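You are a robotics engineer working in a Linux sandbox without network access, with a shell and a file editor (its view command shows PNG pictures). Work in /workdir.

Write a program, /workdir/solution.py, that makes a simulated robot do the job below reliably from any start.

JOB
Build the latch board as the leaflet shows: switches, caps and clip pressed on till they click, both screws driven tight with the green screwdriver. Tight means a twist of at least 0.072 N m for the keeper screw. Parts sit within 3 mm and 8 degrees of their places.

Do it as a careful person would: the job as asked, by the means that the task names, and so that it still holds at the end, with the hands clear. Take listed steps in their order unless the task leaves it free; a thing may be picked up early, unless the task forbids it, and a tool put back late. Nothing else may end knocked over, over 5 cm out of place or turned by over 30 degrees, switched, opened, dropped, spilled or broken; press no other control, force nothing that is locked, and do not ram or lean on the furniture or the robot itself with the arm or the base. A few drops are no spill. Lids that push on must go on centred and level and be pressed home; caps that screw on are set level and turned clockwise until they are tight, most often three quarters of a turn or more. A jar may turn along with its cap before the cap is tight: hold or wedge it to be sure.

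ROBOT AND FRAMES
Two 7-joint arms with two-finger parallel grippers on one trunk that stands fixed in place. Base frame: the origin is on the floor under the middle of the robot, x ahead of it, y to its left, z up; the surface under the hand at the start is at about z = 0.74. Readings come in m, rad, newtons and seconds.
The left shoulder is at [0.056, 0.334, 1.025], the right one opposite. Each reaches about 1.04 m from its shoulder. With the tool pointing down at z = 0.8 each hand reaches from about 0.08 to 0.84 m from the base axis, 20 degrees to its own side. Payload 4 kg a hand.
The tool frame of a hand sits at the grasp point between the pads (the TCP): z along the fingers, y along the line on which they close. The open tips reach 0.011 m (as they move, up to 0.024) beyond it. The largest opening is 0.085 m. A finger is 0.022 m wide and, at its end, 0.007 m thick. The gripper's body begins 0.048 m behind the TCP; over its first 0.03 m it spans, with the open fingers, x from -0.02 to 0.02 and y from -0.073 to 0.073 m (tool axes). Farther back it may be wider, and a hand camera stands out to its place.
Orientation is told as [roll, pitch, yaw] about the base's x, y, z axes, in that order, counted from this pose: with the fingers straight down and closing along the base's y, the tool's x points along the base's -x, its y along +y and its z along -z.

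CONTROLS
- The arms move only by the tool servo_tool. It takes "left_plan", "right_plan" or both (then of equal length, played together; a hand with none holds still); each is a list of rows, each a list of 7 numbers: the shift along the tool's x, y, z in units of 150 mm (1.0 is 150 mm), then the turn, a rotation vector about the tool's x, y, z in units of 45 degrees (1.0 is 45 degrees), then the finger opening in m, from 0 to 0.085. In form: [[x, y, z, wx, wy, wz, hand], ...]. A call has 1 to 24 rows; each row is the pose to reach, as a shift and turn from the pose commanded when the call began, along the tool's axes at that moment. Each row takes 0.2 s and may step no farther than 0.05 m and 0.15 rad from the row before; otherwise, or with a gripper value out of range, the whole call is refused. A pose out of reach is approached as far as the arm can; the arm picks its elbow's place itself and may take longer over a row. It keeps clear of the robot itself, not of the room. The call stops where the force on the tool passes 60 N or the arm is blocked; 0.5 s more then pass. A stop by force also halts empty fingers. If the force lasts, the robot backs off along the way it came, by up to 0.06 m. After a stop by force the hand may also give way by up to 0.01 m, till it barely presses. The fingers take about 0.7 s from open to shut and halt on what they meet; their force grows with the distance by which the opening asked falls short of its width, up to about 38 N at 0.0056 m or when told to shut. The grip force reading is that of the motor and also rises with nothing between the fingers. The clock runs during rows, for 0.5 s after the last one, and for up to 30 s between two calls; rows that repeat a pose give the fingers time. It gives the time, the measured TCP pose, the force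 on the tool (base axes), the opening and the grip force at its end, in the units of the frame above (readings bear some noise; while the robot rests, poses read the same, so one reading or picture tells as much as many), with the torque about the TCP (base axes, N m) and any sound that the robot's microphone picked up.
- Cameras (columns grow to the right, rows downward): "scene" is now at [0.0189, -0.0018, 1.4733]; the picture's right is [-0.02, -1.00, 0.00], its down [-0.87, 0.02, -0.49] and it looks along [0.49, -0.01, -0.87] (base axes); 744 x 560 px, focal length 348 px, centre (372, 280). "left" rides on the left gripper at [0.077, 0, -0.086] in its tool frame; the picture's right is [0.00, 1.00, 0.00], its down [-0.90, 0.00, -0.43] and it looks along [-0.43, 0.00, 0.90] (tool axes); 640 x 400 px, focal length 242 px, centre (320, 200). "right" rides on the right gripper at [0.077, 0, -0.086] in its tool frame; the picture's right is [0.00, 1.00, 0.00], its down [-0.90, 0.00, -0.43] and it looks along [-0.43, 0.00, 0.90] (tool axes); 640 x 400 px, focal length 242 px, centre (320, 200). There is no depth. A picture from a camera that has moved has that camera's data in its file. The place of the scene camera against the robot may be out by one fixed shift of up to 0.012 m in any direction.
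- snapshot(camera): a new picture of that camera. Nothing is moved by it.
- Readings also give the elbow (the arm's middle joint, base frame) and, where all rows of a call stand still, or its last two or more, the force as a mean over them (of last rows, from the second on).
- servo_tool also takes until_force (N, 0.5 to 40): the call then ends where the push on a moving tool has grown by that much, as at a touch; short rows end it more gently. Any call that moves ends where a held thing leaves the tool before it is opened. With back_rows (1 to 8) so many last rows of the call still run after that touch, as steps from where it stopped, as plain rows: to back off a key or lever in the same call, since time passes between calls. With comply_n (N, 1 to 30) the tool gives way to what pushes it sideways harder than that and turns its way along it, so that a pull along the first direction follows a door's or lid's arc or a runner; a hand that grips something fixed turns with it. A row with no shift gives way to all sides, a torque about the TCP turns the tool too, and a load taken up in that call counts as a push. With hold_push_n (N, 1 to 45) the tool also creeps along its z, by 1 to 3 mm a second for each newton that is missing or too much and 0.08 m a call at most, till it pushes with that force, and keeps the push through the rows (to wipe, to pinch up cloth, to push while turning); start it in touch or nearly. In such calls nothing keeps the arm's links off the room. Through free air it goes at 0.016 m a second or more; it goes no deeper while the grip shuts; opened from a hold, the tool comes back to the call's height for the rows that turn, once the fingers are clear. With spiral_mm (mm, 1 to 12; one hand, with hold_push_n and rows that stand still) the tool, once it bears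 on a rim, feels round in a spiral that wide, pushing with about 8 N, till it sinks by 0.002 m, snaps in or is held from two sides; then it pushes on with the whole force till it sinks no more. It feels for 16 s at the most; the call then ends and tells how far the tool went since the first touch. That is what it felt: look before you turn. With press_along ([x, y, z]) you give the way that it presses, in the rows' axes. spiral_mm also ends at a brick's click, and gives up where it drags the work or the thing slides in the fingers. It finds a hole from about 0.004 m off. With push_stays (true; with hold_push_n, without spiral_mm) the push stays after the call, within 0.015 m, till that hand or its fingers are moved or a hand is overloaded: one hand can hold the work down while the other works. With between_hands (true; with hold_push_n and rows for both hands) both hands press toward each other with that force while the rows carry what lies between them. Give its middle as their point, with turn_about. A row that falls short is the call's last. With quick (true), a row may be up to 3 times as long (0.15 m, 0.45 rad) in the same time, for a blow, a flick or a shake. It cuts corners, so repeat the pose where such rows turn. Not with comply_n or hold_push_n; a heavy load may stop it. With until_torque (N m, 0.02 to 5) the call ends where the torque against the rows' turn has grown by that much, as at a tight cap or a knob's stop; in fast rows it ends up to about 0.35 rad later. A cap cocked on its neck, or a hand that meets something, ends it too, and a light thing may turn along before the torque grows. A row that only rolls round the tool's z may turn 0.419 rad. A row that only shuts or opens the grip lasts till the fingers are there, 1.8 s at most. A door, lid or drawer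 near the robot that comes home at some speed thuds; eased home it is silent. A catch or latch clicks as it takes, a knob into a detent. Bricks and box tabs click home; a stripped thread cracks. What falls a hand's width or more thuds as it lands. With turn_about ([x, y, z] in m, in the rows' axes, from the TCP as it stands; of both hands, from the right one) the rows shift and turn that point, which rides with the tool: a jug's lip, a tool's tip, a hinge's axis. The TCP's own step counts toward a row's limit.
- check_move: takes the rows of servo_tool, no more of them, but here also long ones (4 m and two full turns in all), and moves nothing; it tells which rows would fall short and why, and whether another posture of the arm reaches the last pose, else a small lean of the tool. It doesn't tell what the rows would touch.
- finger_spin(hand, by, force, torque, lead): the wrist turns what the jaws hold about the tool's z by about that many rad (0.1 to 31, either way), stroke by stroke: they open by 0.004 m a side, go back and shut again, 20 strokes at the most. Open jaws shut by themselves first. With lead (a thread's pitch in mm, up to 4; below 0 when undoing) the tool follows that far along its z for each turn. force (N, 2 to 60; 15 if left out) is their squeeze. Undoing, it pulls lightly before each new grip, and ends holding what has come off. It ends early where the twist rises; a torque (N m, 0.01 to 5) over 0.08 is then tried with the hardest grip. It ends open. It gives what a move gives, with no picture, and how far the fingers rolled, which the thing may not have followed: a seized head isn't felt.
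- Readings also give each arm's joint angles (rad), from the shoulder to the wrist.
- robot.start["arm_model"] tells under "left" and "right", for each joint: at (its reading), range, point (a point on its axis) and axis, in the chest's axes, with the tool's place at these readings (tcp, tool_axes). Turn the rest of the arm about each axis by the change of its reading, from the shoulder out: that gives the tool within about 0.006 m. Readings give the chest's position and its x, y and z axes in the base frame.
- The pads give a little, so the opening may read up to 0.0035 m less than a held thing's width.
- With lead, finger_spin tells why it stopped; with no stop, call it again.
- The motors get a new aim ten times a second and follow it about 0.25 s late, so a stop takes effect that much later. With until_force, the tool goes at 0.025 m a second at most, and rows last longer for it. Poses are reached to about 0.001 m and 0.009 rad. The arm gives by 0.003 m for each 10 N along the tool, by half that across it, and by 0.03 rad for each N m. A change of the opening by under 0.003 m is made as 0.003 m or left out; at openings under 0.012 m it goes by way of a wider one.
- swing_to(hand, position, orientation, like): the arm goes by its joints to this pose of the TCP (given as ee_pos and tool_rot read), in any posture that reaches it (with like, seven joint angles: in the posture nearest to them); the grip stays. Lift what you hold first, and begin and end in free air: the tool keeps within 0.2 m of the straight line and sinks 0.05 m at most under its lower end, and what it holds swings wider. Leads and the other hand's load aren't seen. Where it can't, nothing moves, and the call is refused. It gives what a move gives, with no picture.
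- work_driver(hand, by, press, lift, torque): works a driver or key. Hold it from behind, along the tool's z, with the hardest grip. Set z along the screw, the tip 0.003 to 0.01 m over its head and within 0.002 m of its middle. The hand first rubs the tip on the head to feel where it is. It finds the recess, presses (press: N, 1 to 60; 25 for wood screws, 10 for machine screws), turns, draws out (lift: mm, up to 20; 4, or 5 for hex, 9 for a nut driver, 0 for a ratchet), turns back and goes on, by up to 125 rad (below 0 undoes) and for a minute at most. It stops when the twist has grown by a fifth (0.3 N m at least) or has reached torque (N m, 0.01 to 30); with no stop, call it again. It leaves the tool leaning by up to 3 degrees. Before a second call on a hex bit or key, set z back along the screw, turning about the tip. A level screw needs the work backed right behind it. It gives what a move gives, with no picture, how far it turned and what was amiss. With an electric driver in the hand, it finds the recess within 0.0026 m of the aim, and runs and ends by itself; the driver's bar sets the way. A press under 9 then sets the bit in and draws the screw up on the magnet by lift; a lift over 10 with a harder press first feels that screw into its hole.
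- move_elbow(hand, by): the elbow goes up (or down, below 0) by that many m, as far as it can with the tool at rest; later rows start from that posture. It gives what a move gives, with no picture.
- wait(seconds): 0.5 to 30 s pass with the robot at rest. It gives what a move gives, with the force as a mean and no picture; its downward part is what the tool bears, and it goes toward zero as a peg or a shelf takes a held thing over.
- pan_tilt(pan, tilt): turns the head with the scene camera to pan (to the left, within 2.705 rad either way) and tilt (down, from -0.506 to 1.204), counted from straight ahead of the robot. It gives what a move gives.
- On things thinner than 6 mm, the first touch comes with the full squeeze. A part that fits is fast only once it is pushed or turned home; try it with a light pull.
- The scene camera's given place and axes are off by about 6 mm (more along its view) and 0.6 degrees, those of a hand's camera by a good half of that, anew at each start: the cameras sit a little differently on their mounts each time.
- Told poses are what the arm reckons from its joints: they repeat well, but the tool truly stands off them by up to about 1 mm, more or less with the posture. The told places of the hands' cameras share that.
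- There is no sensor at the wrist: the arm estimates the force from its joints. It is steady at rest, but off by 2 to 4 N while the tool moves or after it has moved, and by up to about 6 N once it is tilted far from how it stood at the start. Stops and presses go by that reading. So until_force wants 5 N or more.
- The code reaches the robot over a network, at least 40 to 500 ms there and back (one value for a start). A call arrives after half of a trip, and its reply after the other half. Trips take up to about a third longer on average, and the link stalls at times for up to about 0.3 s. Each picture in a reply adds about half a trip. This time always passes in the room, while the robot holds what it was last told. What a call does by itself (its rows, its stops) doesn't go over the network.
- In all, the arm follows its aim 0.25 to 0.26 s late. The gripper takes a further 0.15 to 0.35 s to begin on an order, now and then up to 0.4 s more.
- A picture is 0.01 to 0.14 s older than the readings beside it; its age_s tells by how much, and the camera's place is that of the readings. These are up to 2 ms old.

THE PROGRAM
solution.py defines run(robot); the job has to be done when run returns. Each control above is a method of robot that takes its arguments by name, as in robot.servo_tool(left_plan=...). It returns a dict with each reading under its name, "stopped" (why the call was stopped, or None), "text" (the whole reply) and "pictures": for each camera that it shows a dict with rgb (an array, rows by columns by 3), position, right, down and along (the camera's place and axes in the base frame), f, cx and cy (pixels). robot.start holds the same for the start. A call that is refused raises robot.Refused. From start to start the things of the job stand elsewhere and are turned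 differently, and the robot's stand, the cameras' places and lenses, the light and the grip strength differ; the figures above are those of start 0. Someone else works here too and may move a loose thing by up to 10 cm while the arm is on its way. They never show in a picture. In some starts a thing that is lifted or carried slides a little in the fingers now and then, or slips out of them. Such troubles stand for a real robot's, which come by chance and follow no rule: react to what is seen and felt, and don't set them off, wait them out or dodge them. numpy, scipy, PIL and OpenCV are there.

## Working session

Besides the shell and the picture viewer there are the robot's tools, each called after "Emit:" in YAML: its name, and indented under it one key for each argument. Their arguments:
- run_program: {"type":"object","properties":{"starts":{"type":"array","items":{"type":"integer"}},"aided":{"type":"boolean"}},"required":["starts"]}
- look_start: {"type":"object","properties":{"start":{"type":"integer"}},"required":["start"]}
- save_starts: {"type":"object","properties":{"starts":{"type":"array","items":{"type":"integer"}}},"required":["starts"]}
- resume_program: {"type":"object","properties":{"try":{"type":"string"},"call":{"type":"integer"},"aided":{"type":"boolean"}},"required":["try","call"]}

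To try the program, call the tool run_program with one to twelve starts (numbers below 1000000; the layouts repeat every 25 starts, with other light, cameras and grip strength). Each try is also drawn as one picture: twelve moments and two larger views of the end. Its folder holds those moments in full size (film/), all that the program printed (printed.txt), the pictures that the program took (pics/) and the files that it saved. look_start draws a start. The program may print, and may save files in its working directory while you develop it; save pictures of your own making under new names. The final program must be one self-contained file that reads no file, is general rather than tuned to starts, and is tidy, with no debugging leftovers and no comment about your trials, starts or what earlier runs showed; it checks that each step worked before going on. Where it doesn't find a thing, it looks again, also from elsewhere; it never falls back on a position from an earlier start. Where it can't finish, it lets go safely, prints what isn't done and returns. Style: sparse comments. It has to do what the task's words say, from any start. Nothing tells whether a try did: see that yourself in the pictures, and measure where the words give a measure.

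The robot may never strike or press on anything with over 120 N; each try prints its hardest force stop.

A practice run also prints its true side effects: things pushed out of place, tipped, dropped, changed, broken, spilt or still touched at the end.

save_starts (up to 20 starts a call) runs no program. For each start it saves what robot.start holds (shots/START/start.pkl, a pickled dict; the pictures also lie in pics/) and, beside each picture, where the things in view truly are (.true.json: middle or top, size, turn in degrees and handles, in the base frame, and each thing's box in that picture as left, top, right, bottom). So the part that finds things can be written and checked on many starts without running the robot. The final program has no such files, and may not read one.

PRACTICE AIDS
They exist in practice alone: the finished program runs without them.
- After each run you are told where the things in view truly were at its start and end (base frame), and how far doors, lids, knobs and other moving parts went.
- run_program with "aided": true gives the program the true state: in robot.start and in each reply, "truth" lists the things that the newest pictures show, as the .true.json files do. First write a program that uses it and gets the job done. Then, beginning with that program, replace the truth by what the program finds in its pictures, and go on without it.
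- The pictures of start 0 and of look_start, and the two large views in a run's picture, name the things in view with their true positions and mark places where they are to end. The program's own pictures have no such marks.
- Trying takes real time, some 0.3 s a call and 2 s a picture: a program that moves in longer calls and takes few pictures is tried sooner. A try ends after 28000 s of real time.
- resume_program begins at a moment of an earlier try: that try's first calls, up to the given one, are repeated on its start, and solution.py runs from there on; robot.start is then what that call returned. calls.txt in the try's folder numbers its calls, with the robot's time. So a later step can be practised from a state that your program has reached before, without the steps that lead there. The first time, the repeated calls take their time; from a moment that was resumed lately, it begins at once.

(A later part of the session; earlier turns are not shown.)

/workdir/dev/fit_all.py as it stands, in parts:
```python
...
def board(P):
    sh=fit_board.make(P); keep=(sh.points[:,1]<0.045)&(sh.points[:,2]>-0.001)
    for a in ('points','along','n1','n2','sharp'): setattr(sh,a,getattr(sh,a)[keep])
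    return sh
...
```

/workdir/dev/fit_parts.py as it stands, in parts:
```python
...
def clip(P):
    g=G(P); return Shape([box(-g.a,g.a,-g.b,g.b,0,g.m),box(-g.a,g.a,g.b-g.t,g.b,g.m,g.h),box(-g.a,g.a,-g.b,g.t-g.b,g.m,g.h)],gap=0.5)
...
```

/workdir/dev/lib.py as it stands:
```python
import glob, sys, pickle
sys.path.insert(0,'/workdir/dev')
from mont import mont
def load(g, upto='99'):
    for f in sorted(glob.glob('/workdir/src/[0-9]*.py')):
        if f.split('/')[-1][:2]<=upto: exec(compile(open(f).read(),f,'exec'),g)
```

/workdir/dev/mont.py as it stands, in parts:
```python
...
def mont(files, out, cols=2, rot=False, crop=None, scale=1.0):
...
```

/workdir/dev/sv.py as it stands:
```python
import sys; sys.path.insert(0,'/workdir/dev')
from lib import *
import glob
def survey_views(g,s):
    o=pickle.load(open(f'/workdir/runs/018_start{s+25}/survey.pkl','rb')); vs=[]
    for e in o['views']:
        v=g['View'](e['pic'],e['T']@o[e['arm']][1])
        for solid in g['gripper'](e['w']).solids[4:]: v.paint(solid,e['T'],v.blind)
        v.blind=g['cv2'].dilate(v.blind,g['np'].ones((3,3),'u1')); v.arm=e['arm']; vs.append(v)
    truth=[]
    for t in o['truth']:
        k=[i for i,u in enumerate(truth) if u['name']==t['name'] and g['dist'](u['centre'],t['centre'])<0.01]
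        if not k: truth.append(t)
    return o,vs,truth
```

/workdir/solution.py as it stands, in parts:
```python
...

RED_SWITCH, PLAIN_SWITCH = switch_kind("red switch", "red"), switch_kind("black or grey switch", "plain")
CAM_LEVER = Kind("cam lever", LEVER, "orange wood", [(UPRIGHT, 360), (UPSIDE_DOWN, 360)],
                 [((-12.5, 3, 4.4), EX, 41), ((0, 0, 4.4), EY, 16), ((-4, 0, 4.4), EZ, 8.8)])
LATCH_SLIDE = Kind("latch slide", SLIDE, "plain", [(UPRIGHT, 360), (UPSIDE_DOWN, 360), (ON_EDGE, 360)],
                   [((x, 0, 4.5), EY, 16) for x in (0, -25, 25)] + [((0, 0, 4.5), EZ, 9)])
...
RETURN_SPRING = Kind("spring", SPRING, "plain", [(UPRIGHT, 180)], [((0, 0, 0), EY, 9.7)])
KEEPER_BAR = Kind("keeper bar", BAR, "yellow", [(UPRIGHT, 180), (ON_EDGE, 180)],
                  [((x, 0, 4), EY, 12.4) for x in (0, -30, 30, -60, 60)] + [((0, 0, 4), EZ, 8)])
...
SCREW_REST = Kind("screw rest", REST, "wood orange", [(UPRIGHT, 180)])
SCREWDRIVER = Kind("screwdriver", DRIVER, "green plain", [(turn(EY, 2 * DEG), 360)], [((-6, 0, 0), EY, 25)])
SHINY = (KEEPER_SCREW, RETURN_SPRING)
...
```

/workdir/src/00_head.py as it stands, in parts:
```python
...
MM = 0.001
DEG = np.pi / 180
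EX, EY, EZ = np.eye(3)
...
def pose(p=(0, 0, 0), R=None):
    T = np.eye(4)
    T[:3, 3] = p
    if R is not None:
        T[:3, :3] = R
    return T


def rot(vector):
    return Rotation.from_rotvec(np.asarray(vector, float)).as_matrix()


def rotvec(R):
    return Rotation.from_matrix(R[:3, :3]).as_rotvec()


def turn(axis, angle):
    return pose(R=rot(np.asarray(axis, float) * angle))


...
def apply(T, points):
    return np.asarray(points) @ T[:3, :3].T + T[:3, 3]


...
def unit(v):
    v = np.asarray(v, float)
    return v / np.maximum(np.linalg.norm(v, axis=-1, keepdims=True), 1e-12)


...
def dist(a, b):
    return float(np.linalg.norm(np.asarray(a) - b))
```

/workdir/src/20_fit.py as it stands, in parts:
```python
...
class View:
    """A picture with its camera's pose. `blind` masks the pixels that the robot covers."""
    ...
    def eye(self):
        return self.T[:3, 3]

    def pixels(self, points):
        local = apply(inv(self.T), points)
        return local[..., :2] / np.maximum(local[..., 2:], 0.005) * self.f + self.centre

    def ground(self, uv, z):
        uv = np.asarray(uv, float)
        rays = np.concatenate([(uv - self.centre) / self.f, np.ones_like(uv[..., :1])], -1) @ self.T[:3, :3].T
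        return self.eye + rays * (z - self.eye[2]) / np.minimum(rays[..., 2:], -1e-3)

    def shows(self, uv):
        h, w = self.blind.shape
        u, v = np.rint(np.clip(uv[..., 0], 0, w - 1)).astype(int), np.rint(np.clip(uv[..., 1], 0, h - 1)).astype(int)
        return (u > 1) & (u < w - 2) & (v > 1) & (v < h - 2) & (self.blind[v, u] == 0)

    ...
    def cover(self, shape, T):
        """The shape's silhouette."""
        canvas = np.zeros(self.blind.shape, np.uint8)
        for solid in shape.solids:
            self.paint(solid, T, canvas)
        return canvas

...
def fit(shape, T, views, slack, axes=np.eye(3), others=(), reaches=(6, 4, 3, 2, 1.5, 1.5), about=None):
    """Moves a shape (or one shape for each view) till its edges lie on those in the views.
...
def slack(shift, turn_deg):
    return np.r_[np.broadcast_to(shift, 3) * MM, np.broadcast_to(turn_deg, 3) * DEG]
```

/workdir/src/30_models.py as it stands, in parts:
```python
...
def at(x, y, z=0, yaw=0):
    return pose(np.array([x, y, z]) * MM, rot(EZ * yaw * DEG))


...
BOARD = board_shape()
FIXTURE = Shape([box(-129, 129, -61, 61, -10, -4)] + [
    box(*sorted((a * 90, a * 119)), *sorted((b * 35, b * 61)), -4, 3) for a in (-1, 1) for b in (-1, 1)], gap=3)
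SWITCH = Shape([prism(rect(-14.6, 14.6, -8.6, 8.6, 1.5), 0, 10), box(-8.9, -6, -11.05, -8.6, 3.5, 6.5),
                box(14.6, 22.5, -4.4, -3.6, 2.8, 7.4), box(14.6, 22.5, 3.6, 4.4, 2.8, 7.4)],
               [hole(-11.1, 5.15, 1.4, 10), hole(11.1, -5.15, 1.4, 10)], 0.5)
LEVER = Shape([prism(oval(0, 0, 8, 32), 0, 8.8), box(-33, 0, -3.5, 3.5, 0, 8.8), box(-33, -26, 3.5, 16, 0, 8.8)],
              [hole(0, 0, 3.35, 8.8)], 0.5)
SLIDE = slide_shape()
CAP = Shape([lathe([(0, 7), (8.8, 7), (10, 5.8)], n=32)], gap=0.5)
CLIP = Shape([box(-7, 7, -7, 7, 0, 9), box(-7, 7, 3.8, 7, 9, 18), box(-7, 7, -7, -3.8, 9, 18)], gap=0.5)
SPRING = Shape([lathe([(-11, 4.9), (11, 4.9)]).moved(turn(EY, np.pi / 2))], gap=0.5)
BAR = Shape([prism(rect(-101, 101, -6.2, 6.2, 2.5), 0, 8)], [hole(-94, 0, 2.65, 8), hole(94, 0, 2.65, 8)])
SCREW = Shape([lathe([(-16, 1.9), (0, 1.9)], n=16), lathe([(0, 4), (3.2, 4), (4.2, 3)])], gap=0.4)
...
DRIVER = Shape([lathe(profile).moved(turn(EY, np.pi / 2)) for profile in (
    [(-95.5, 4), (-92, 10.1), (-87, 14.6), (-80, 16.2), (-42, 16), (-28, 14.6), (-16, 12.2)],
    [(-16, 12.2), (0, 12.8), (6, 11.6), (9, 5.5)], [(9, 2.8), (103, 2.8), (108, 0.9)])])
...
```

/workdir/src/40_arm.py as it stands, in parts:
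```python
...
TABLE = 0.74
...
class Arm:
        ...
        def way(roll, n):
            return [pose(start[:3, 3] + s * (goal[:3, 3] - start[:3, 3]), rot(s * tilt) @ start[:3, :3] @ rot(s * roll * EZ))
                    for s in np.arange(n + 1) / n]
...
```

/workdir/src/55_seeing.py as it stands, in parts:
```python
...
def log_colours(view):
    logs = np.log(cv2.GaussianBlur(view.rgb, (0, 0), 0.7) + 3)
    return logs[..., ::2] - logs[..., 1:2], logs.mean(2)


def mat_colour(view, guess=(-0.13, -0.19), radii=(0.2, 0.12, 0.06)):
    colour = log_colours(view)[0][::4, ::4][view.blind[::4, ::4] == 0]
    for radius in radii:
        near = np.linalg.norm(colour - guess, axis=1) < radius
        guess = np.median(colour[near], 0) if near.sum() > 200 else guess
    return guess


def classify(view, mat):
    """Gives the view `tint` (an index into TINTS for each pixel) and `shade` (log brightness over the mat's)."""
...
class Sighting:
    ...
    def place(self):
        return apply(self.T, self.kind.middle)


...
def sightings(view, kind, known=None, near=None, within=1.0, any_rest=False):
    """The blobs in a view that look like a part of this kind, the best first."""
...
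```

View /tmp/a.png

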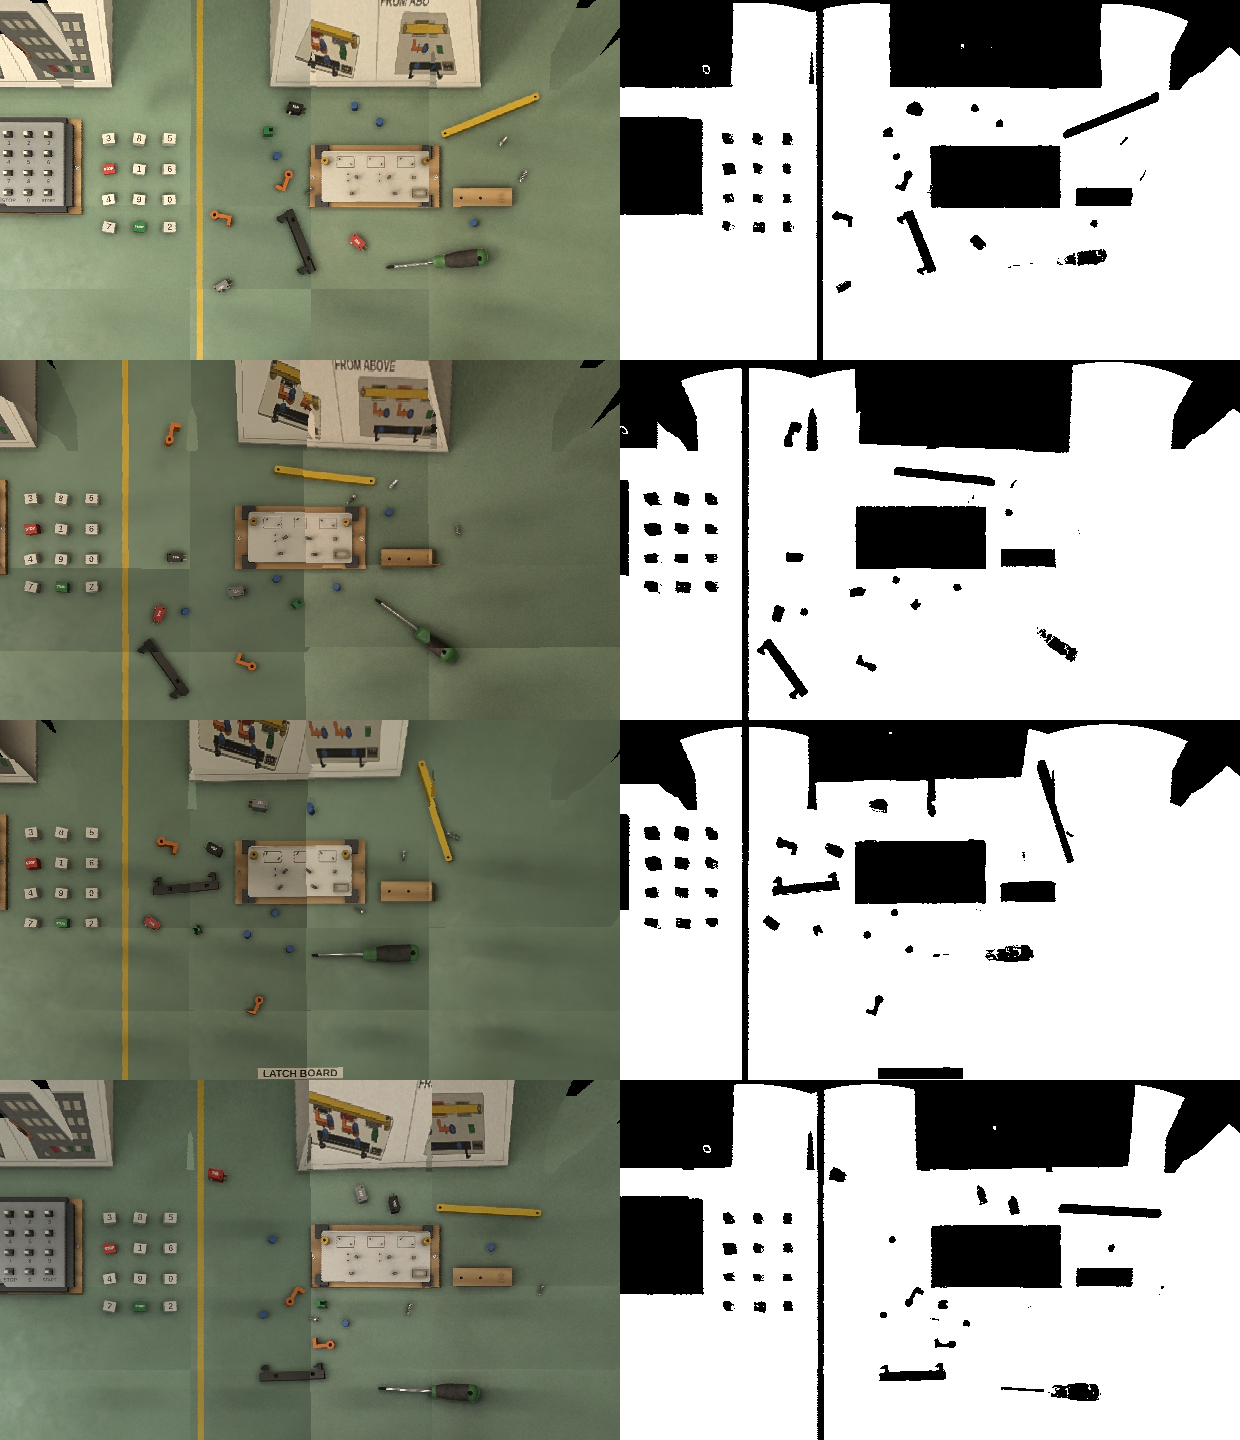

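```bash
cd /workdir; cat > src/50_kinds.py <<'E'


# ---------------------------------------------------------------- kinds of parts

# Colours as (log red / green, log blue / green), less those of the mat.
TINTS = {"mat": (0, 0), "plain": (0.16, 0.12), "red": (0.98, 0.02), "orange": (0.66, -0.45), "wood": (0.39, -0.27),
         "yellow": (0.34, -0.84), "blue": (-0.17, 0.55), "green": (-0.45, -0.36)}
UPRIGHT, UPSIDE_DOWN, ON_EDGE, ON_END = np.eye(4), turn(EX, np.pi), turn(EX, -np.pi / 2), turn(EY, np.pi / 2)


class Grip:
    """A way to pinch a part, in mm and degrees. span: half the length of the faces that the pads meet.
    lean: how far the hand may lean. seats: whether the part can be seated from this grip."""

    def __init__(self, point, axis, width, span=7, lean=60, seats=True):
        self.point, self.axis, self.width = np.array(point) * MM, unit(axis), width * MM
        self.span, self.lean, self.seats = span * MM, lean * DEG, seats


class Kind:
    """rests: the ways it can lie, each with the turn after which it looks the same again. It is seated from
    the first of them, and the first `usual` are the likely ones."""

    def __init__(self, name, shape, tints, rests, grips, usual=1):
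        self.name, self.shape, self.grips, self.usual = name, shape, grips, usual
        self.tints = [list(TINTS).index(t) for t in tints.split()]
        self.rests = []
        for T, period in rests:
            corners = apply(T, shape.corners)
            low, high = corners.min(0), corners.max(0)
            self.rests.append((pose(-np.r_[(low + high)[:2] / 2, low[2]]) @ T, period * DEG))
        self.middle = (shape.corners.min(0) + shape.corners.max(0)) / 2
        self.radius = float(np.linalg.norm(shape.corners - self.middle, axis=1).max())

    def lying(self, rest, x, y, yaw):
        return pose([x, y, TABLE], rot(EZ * yaw)) @ self.rests[rest][0]


def switch_kind(name, tint):
    return Kind(name, SWITCH, tint, [(UPRIGHT, 360), (UPSIDE_DOWN, 360), (ON_EDGE, 360)],
                [Grip((6.5, 0, 5), EY, 17), Grip((0, 0, 5), EZ, 10, seats=False)])


RED_SWITCH, PLAIN_SWITCH = switch_kind("red switch", "red"), switch_kind("black or grey switch", "plain")
CAM_LEVER = Kind("cam lever", LEVER, "orange wood", [(UPRIGHT, 360), (UPSIDE_DOWN, 360)],
                 [Grip((-12.5, 3, 4.4), EX, 41, 3, lean=25), Grip((0, 0, 4.4), EY, 16, 0, seats=False)])
LATCH_SLIDE = Kind("latch slide", SLIDE, "plain", [(UPRIGHT, 360), (UPSIDE_DOWN, 360), (ON_EDGE, 360)],
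                   [Grip((x, 0, 4.5), EY, 16) for x in (0, -20, 15)] + [Grip((0, 0, 4.5), EZ, 9, seats=False)])
PUSH_CAP = Kind("cap", CAP, "blue", [(UPRIGHT, 0), (ON_END, 360), (UPSIDE_DOWN, 0)],
                [Grip((0, 0, 5), (np.cos(a), np.sin(a), 0), 14, 0) for a in np.arange(0, 180, 15) * DEG])
WIRE_CLIP = Kind("clip", CLIP, "green", [(UPRIGHT, 180), (ON_END, 360), (ON_EDGE, 360), (UPSIDE_DOWN, 180)],
                 [Grip((0, 0, 9), EX, 14, 4), Grip((0, 0, 9), EY, 14, 4)], usual=3)
RETURN_SPRING = Kind("spring", SPRING, "plain", [(UPRIGHT, 180)], [Grip((0, 0, 0), EY, 9.7, 3)])
KEEPER_BAR = Kind("keeper bar", BAR, "yellow", [(UPRIGHT, 180), (ON_EDGE, 180)],
                  [Grip((x, 0, 4), EY, 12.4) for x in (0, -30, 30, -60, 60)] + [Grip((0, 0, 4), EZ, 8, seats=False)])
KEEPER_SCREW = Kind("screw", SCREW, "plain", [(turn(EY, 81 * DEG), 360), (UPSIDE_DOWN, 0)],
                    [Grip((0, 0, 8.3), EY, 8.8, lean=7), Grip((0, 0, 2), EY, 8.8, 0, seats=False)])
SCREWDRIVER = Kind("screwdriver", DRIVER, "green plain", [(turn(EY, 2 * DEG), 360)], [Grip((-6, 0, 0), EY, 27, lean=12)])
SHINY = (KEEPER_SCREW, RETURN_SPRING)
TERMINALS = np.array([(x, y, 6) for x in (18, 20, 22) for y in (-4, 4)]) * MM
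E
cat > src/60_bench.py <<'E'


# ---------------------------------------------------------------- the bench

CELL = 0.003


def dotted(shape, T, margin, every=2):
    """Points on a shape's edges, each with the distance to keep from it."""
    points = apply(T, shape.points[::every])
    return np.c_[points, np.full(len(points), margin)]


class Bench:
    """What is known of the table: the board, the loose and the seated parts, and what else is in the way."""

    def __init__(self):
        x, y = np.meshgrid(np.arange(0.24, 1.02, CELL), np.arange(-0.7, 0.7, CELL), indexing="ij")
        self.cells = np.dstack([x, y, np.full_like(x, TABLE)])
        self.seen, self.bare, self.bulky = (np.zeros(x.shape, bool) for _ in range(3))
        self.board, self.fixture, self.loose, self.seated = None, None, [], []
        self.clutter = np.zeros((0, 4))

    def cell(self, points):
        index = np.rint((points[..., :2] - self.cells[0, 0, :2]) / CELL).astype(int)
        return tuple(np.clip(index[..., k], 0, n - 1) for k, n in enumerate(self.bare.shape))

    def chart(self, views):
        for view in views:
            uv = view.pixels(self.cells)
            shown = view.shows(uv) & (np.linalg.norm(self.cells - view.eye, axis=2) < 0.45)
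            u, v = np.rint(uv[shown]).astype(int).T
            flat = ~view.taken | (ndimage.maximum_filter(view.tint == list(TINTS).index("yellow"), 5))
            self.seen |= shown
            self.bare[shown] |= flat[v, u]
        self.bulky = ndimage.binary_opening(ndimage.binary_fill_holes(self.seen & ~self.bare), np.ones((17, 17)))

    def find_board(self, views):
        labels, count = ndimage.label(self.bulky)
        best = (None, 0.3)
        for label in range(1, count + 1):
            centre, size, angle = cv2.minAreaRect(self.cells[labels == label][:, :2].astype(np.float32) / MM)
            if abs(max(size) - 258) + abs(min(size) - 122) < 60:
                start = at(*centre, TABLE / MM + 10, angle + 90 * (size[0] < size[1]))
                near = sorted(views, key=lambda v: dist(v.ground(v.centre, TABLE), start[:3, 3]))[:4]
                for half in (0, np.pi):
                    T, _ = fit(FIXTURE, start @ turn(EZ, half), near, slack([4, 4, 0.1], [0.01, 0.01, 2]))
                    best = max(best, fit(BOARD, T, near, slack([3, 3, 0.3], [0.02, 0.02, 1])) + (T,), key=lambda b: b[1])
        if best[0] is not None:
            self.board, _, self.fixture = best

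    def known(self, view):
        """The pixels that the fixture and other big things cover."""
        v, u = np.mgrid[:view.blind.shape[0], :view.blind.shape[1]]
        big = self.bulky[self.cell(view.ground(np.dstack([u, v]), TABLE))]
        return cv2.dilate(big | view.cover(FIXTURE, self.fixture), np.ones((3, 3), np.uint8))
E
cat > /tmp/t.py <<'E'
import sys,time; sys.path.insert(0,'/workdir/dev')
from sv import *
load(globals(),'60')
np.set_printoptions(precision=2,suppress=True,linewidth=200)
KINDS=[RED_SWITCH,PLAIN_SWITCH,CAM_LEVER,LATCH_SLIDE,PUSH_CAP,WIRE_CLIP,RETURN_SPRING,KEEPER_BAR,KEEPER_SCREW,SCREWDRIVER]
res={}
for s in map(int,sys.argv[1:]):
    o,vs,truth=survey_views(globals(),s); t0=time.time()
    for arm in ('left','right'):
        own=[v for v in vs if v.arm==arm]; mat=np.median([mat_colour(v) for v in own],0)
        for v in own: classify(v,mat)
    b=Bench(); b.chart(vs); b.find_board(vs); t1=time.time()
    out=[]
    for k,v in enumerate(vs):
        kn=b.known(v)
        for kind in KINDS:
            for x in sightings(v,kind,kn):
                t=min(truth,key=lambda t:dist(t['centre'][:2],x.place[:2]))
                out.append(dict(view=k,kind=kind.name,score=x.score,shade=x.shade,scale=x.scale,place=x.place,T=x.T,rest=x.rest,true=t['name'] if dist(t['centre'][:2],x.place[:2])<0.015 else None,t=t))
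    print(s,b.board[:3,3]*1000,rotvec(b.board)/DEG,round(t1-t0,1),round(time.time()-t1,1),len(out),flush=True)
    pickle.dump((out,truth),open(f'/tmp/sight{s}.pkl','wb'))
E
sed -i '/^REST = /d' src/30_models.py
export OMP_NUM_THREADS=1 OPENBLAS_NUM_THREADS=1; python /tmp/t.py 0 1 2 3 4 5 & python /tmp/t.py 6 7 8 9 10 11; wait
```

```text
6 [643.08 -30.03 750.22] [ -0.01  -0.02 -90.07] 1.5 4.2 118
0 [642.63  70.2  750.26] [ -0.    -0.   -90.17] 1.5 4.3 107
7 [692.64  20.04 749.74] [  0.    0.  -90.2] 1.6 4.2 107
1 [ 644.08 -129.96  749.51] [  0.01  -0.   -90.01] 1.8 4.4 129
8 [642.53 -29.57 749.51] [ -0.01  -0.   -89.89] 1.5 4.2 126
2 [643.01  70.64 749.91] [  0.01   0.01 -89.9 ] 1.5 4.1 105
9 [642.3  -29.   749.36] [  0.01   0.01 -89.91] 1.7 3.6 107
3 [643.33  69.14 749.79] [  0.    -0.01 -89.93] 1.5 3.9 101
4 [643.26  20.22 749.75] [  0.   -0.  -89.9] 1.5 3.6 108
10 [642.82 -30.09 750.45] [  0.     0.   -89.95] 2.2 3.8 111
5 [643.01  19.84 749.66] [ -0.01  -0.01 -89.93] 1.6 4.0 116
11 [ 644.32 -130.54  750.1 ] [  0.    -0.   -90.28] 1.5 4.2 145
```

```bash
cd /workdir; cat > /tmp/u.py <<'E'
import pickle,numpy as np,collections
M={'red switch':['red microswitch'],'black or grey switch':['black microswitch','grey microswitch'],'cam lever':['cam lever'],'latch slide':['latch slide'],'cap':['push cap'],'clip':['wire clip'],'spring':['return spring'],'keeper bar':['keeper bar'],'screw':['keeper screw'],'screwdriver':['green screwdriver']}
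good=collections.defaultdict(list); bad=collections.defaultdict(list); shade=[]
for s in range(12):
    out,truth=pickle.load(open(f'/tmp/sight{s}.pkl','rb'))
    for k,names in M.items():
        for t in truth:
            if t['name'] in names:
                sc=sorted([o['score'] for o in out if o['kind']==k and o['t'] is t and o['true']],reverse=True)
                good[k].append((round(sc[0],2) if sc else 0,len(sc),s))
                if k.startswith('black'): shade.append((s,t['name'][:4],[round(o['shade'],1) for o in out if o['kind']==k and o['t'] is t and o['true']]))
        for o in out:
            if o['kind']==k and o['true'] not in names: bad[k].append((round(o['score'],2),o['true'],s))
for k in M:
    print(k,'good',[tuple(map(float,g)) for g in sorted(good[k])[:5]]); 
    d={}
    for b in sorted(bad[k],key=lambda b:-b[0]): d.setdefault(b[1],(float(b[0]),b[2]))
    print('    bad',list(d.items())[:5])
print(shade)
E
python /tmp/u.py
```

```text
red switch good [(0.83, 3.0, 11.0), (0.86, 4.0, 2.0), (0.86, 6.0, 8.0), (0.89, 3.0, 7.0), (0.91, 6.0, 1.0)]
    bad [(None, (0.62, 11)), ('stop keycap', (0.58, 1))]
black or grey switch good [(0.8, 3.0, 8.0), (0.86, 3.0, 8.0), (0.86, 4.0, 2.0), (0.87, 3.0, 10.0), (0.87, 4.0, 1.0)]
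    bad [('two keycap', (0.6, 0)), ('zero keycap', (0.59, 4)), (None, (0.59, 6)), ('eight keycap', (0.58, 6)), ('five keycap', (0.57, 5))]
cam lever good [(0.0, 0.0, 2.0), (0.0, 0.0, 6.0), (0.0, 0.0, 10.0), (0.92, 2.0, 8.0), (0.93, 1.0, 8.0)]
    bad [(None, (0.54, 4))]
latch slide good [(0.0, 0.0, 6.0), (0.91, 3.0, 3.0), (0.93, 2.0, 8.0), (0.94, 4.0, 0.0), (0.95, 2.0, 2.0)]
    bad []
cap good [(0.77, 1.0, 7.0), (0.82, 4.0, 8.0), (0.82, 4.0, 8.0), (0.84, 2.0, 2.0), (0.84, 4.0, 1.0)]
    bad []
clip good [(0.77, 2.0, 10.0), (0.78, 2.0, 11.0), (0.82, 2.0, 8.0), (0.82, 6.0, 2.0), (0.84, 4.0, 1.0)]
    bad [('start keycap', (0.72, 4)), (None, (0.59, 3)), ('green screwdriver', (0.54, 9))]
spring good [(0.51, 2.0, 7.0), (0.56, 4.0, 5.0), (0.58, 2.0, 9.0), (0.67, 2.0, 6.0), (0.7, 2.0, 1.0)]
    bad [('keeper screw', (0.68, 8)), (None, (0.59, 3)), ('two keycap', (0.59, 7)), ('zero keycap', (0.54, 7)), ('eight keycap', (0.54, 8))]
keeper bar good [(0.0, 0.0, 7.0), (0.88, 2.0, 3.0), (0.91, 2.0, 2.0), (0.95, 2.0, 8.0), (0.95, 3.0, 11.0)]
    bad [(None, (0.72, 4))]
screw good [(0.0, 0.0, 4.0), (0.49, 2.0, 1.0), (0.53, 1.0, 9.0), (0.69, 2.0, 6.0), (0.76, 4.0, 4.0)]
    bad [(None, (0.79, 7)), ('return spring', (0.78, 2))]
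screwdriver good [(0.76, 2.0, 8.0), (0.76, 3.0, 2.0), (0.77, 2.0, 5.0), (0.78, 1.0, 3.0), (0.78, 1.0, 6.0)]
    bad [(None, (0.57, 3))]
[(0, 'blac', [-0.7, -0.8, -0.7]), (0, 'grey', [0.0, 0.0, 0.2, 0.2, 0.1]), (1, 'blac', [-0.7, -0.8, -0.8, -0.8]), (1, 'grey', [0.1, 0.1, 0.1]), (2, 'blac', [-0.8, -0.8, -0.6, -0.7]), (2, 'grey', [0.1, 0.1, 0.0]), (3, 'blac', [-0.8, -0.8, -0.6]), (3, 'grey', [0.1, 0.1, 0.0, 0.1]), (4, 'blac', [-0.8, -0.8, -0.9, -0.8]), (4, 'grey', [0.0, 0.1, 0.1, 0.2, 0.1]), (5, 'blac', [-0.8, -0.8, -0.6, -0.4, -0.8]), (5, 'grey', [-0.1, 0.1, 0.0, 0.0, 0.1, 0.0]), (6, 'blac', [-0.7, -0.6]), (6, 'grey', [0.0, 0.1, 0.0, 0.0, 0.1, -0.2]), (7, 'blac', [-1.0, -0.8, -0.9, -0.8, -0.8]), (7, 'grey', [-0.0, 0.0, -0.1]), (8, 'blac', [-0.8, -0.6, -0.5]), (8, 'grey', [0.1, 0.1, 0.1]), (9, 'blac', [-0.7, -0.7, -0.5, -0.7]), (9, 'grey', [-0.1, 0.1, 0.0, 0.1]), (10, 'blac', [-0.8]), (10, 'grey', [0.0, 0.1, 0.1]), (11, 'blac', [-0.9, -0.8, -0.8, -0.8]), (11, 'grey', [0.0, -0.1, 0.1, 0.0])]
```

```bash
cd /workdir; cat > /tmp/v.py <<'E'
import sys,time; sys.path.insert(0,'/workdir/dev')
from sv import *
load(globals(),'60')
PAL=np.array([(0,90,0),(200,200,200),(255,0,0),(255,128,0),(150,100,50),(255,255,0),(0,0,255),(0,255,0)],'u1')
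cases=eval(sys.argv[1]); ims=[]; half=int(sys.argv[2]) if len(sys.argv)>2 else 40
for s,p in cases:
    o,vs,truth=survey_views(globals(),s)
    for arm in ('left','right'):
        own=[v for v in vs if v.arm==arm]; mat=np.median([mat_colour(v) for v in own],0)
        for v in own: classify(v,mat)
    b=Bench(); b.chart(vs); b.find_board(vs)
    P=np.array([*p,0.745]); near=sorted([v for v in vs if v.shows(v.pixels(P))],key=lambda v:dist(v.eye,P))[:2]
    for v in near:
        u,w=np.rint(v.pixels(P)).astype(int); t=PAL[v.tint]; t[b.known(v)>0]//=2; t[v.blind>0]=0
        for im in (v.rgb.astype('u1'),t):
            ims.append(cv2.resize(np.pad(im,((half,half),(half,half),(0,0)))[w:w+2*half,u:u+2*half],(200,200),interpolation=cv2.INTER_NEAREST))
mont(ims,'/tmp/a.png',8)
E
python /tmp/v.py "[(2,(.563,.437)),(6,(.619,.336)),(10,(.557,.301)),(6,(.617,.241)),(4,(.783,-.077)),(4,(.634,-.289)),(1,(.618,.003)),(9,(.532,-.253)),(9,(.529,-.028)),(7,(.766,-.288)),(5,(.661,-.295)),(9,(.679,-.3)),(2,(.672,-.157)),(10,(.426,.29))]"
```

```text
(no output)
```

View /tmp/a.png

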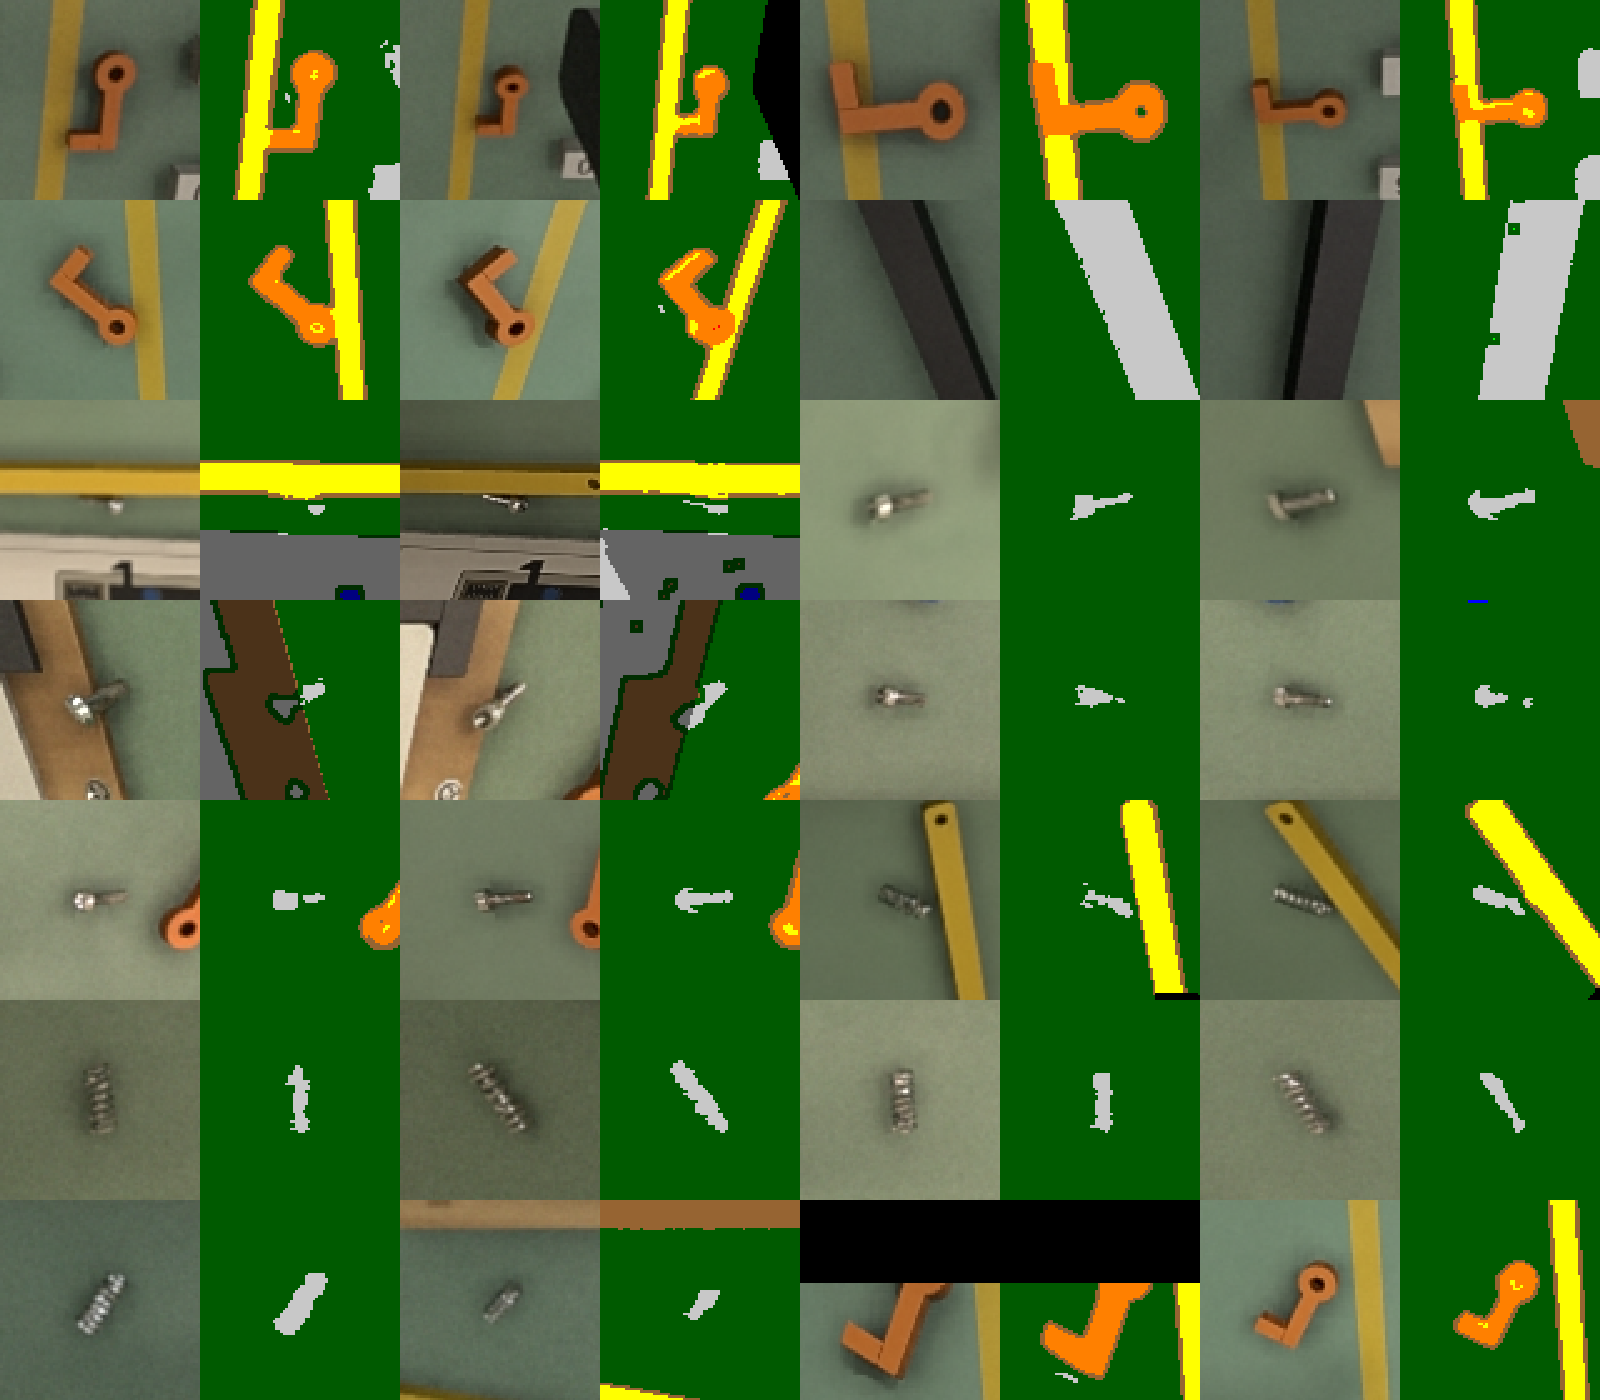

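```bash
cd /workdir; cat > /tmp/shiny.py <<'E'
import sys,time; sys.path.insert(0,'/workdir/dev')
from sv import *
load(globals(),'60')
data=[]
for s in range(12):
    o,vs,truth=survey_views(globals(),s)
    for arm in ('left','right'):
        own=[v for v in vs if v.arm==arm]; mat=np.median([mat_colour(v) for v in own],0)
        for v in own: classify(v,mat); v.mat=mat
    for t in truth:
        if t['name'] in ('keeper screw','return spring'):
            P=np.array(t['centre'])
            for v in vs:
                uv=v.pixels(P)
                if dist(v.eye,P)<0.33 and all(v.shows(uv+d) for d in ((22,22),(-22,22),(22,-22),(-22,-22))):
                    u,w=np.rint(uv).astype(int); h=40
                    if min(u,w,639-u,399-w)<h: continue
                    pic=dict(rgb=v.rgb[w-h:w+h,u-h:u+h].copy(),f=v.f,cx=v.centre[0]+.5-(u-h),cy=v.centre[1]+.5-(w-h),right=v.T[:3,0],down=v.T[:3,1],along=v.T[:3,2],position=v.eye)
                    data.append(dict(s=s,t=t,pic=pic,mat=mat_colour(v,v.mat,(0.06,0.05)),grain=v.grain,shade=v.shade[w-h:w+h,u-h:u+h].copy(),tint=v.tint[w-h:w+h,u-h:u+h].copy()))
pickle.dump(data,open('/tmp/shiny.pkl','wb')); print(len(data))
E
python /tmp/shiny.py; cat > /tmp/w.py <<'E'
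import sys,time; sys.path.insert(0,'/workdir/dev')
from sv import *
load(globals(),'60')
data=pickle.load(open('/tmp/shiny.pkl','rb')); ims=[]
for d in data[::3]:
    v=View(d['pic']); colour,bright=log_colours(v)
    c=(colour-d['mat'])@unit([0.16,0.12])
    fine=np.log(v.rgb.mean(2)+3); hp=cv2.GaussianBlur(fine,(0,0),0.6)-cv2.GaussianBlur(fine,(0,0),1.8)
    e=cv2.GaussianBlur(np.abs(hp),(0,0),0.8)
    T=(KEEPER_SCREW if 'screw' in d['t']['name'] else RETURN_SPRING)
    for im in (v.rgb*1.3,np.repeat((c/0.15*255)[...,None],3,2),np.repeat((e/0.08*255)[...,None],3,2),np.repeat((128+d['shade']*200)[...,None],3,2)):
        ims.append(cv2.resize(np.clip(im,0,255).astype('u1')[20:60,20:60],(120,120),interpolation=cv2.INTER_NEAREST))
mont(ims,'/tmp/a.png',12)
E
python /tmp/w.py
```

```text
75
```

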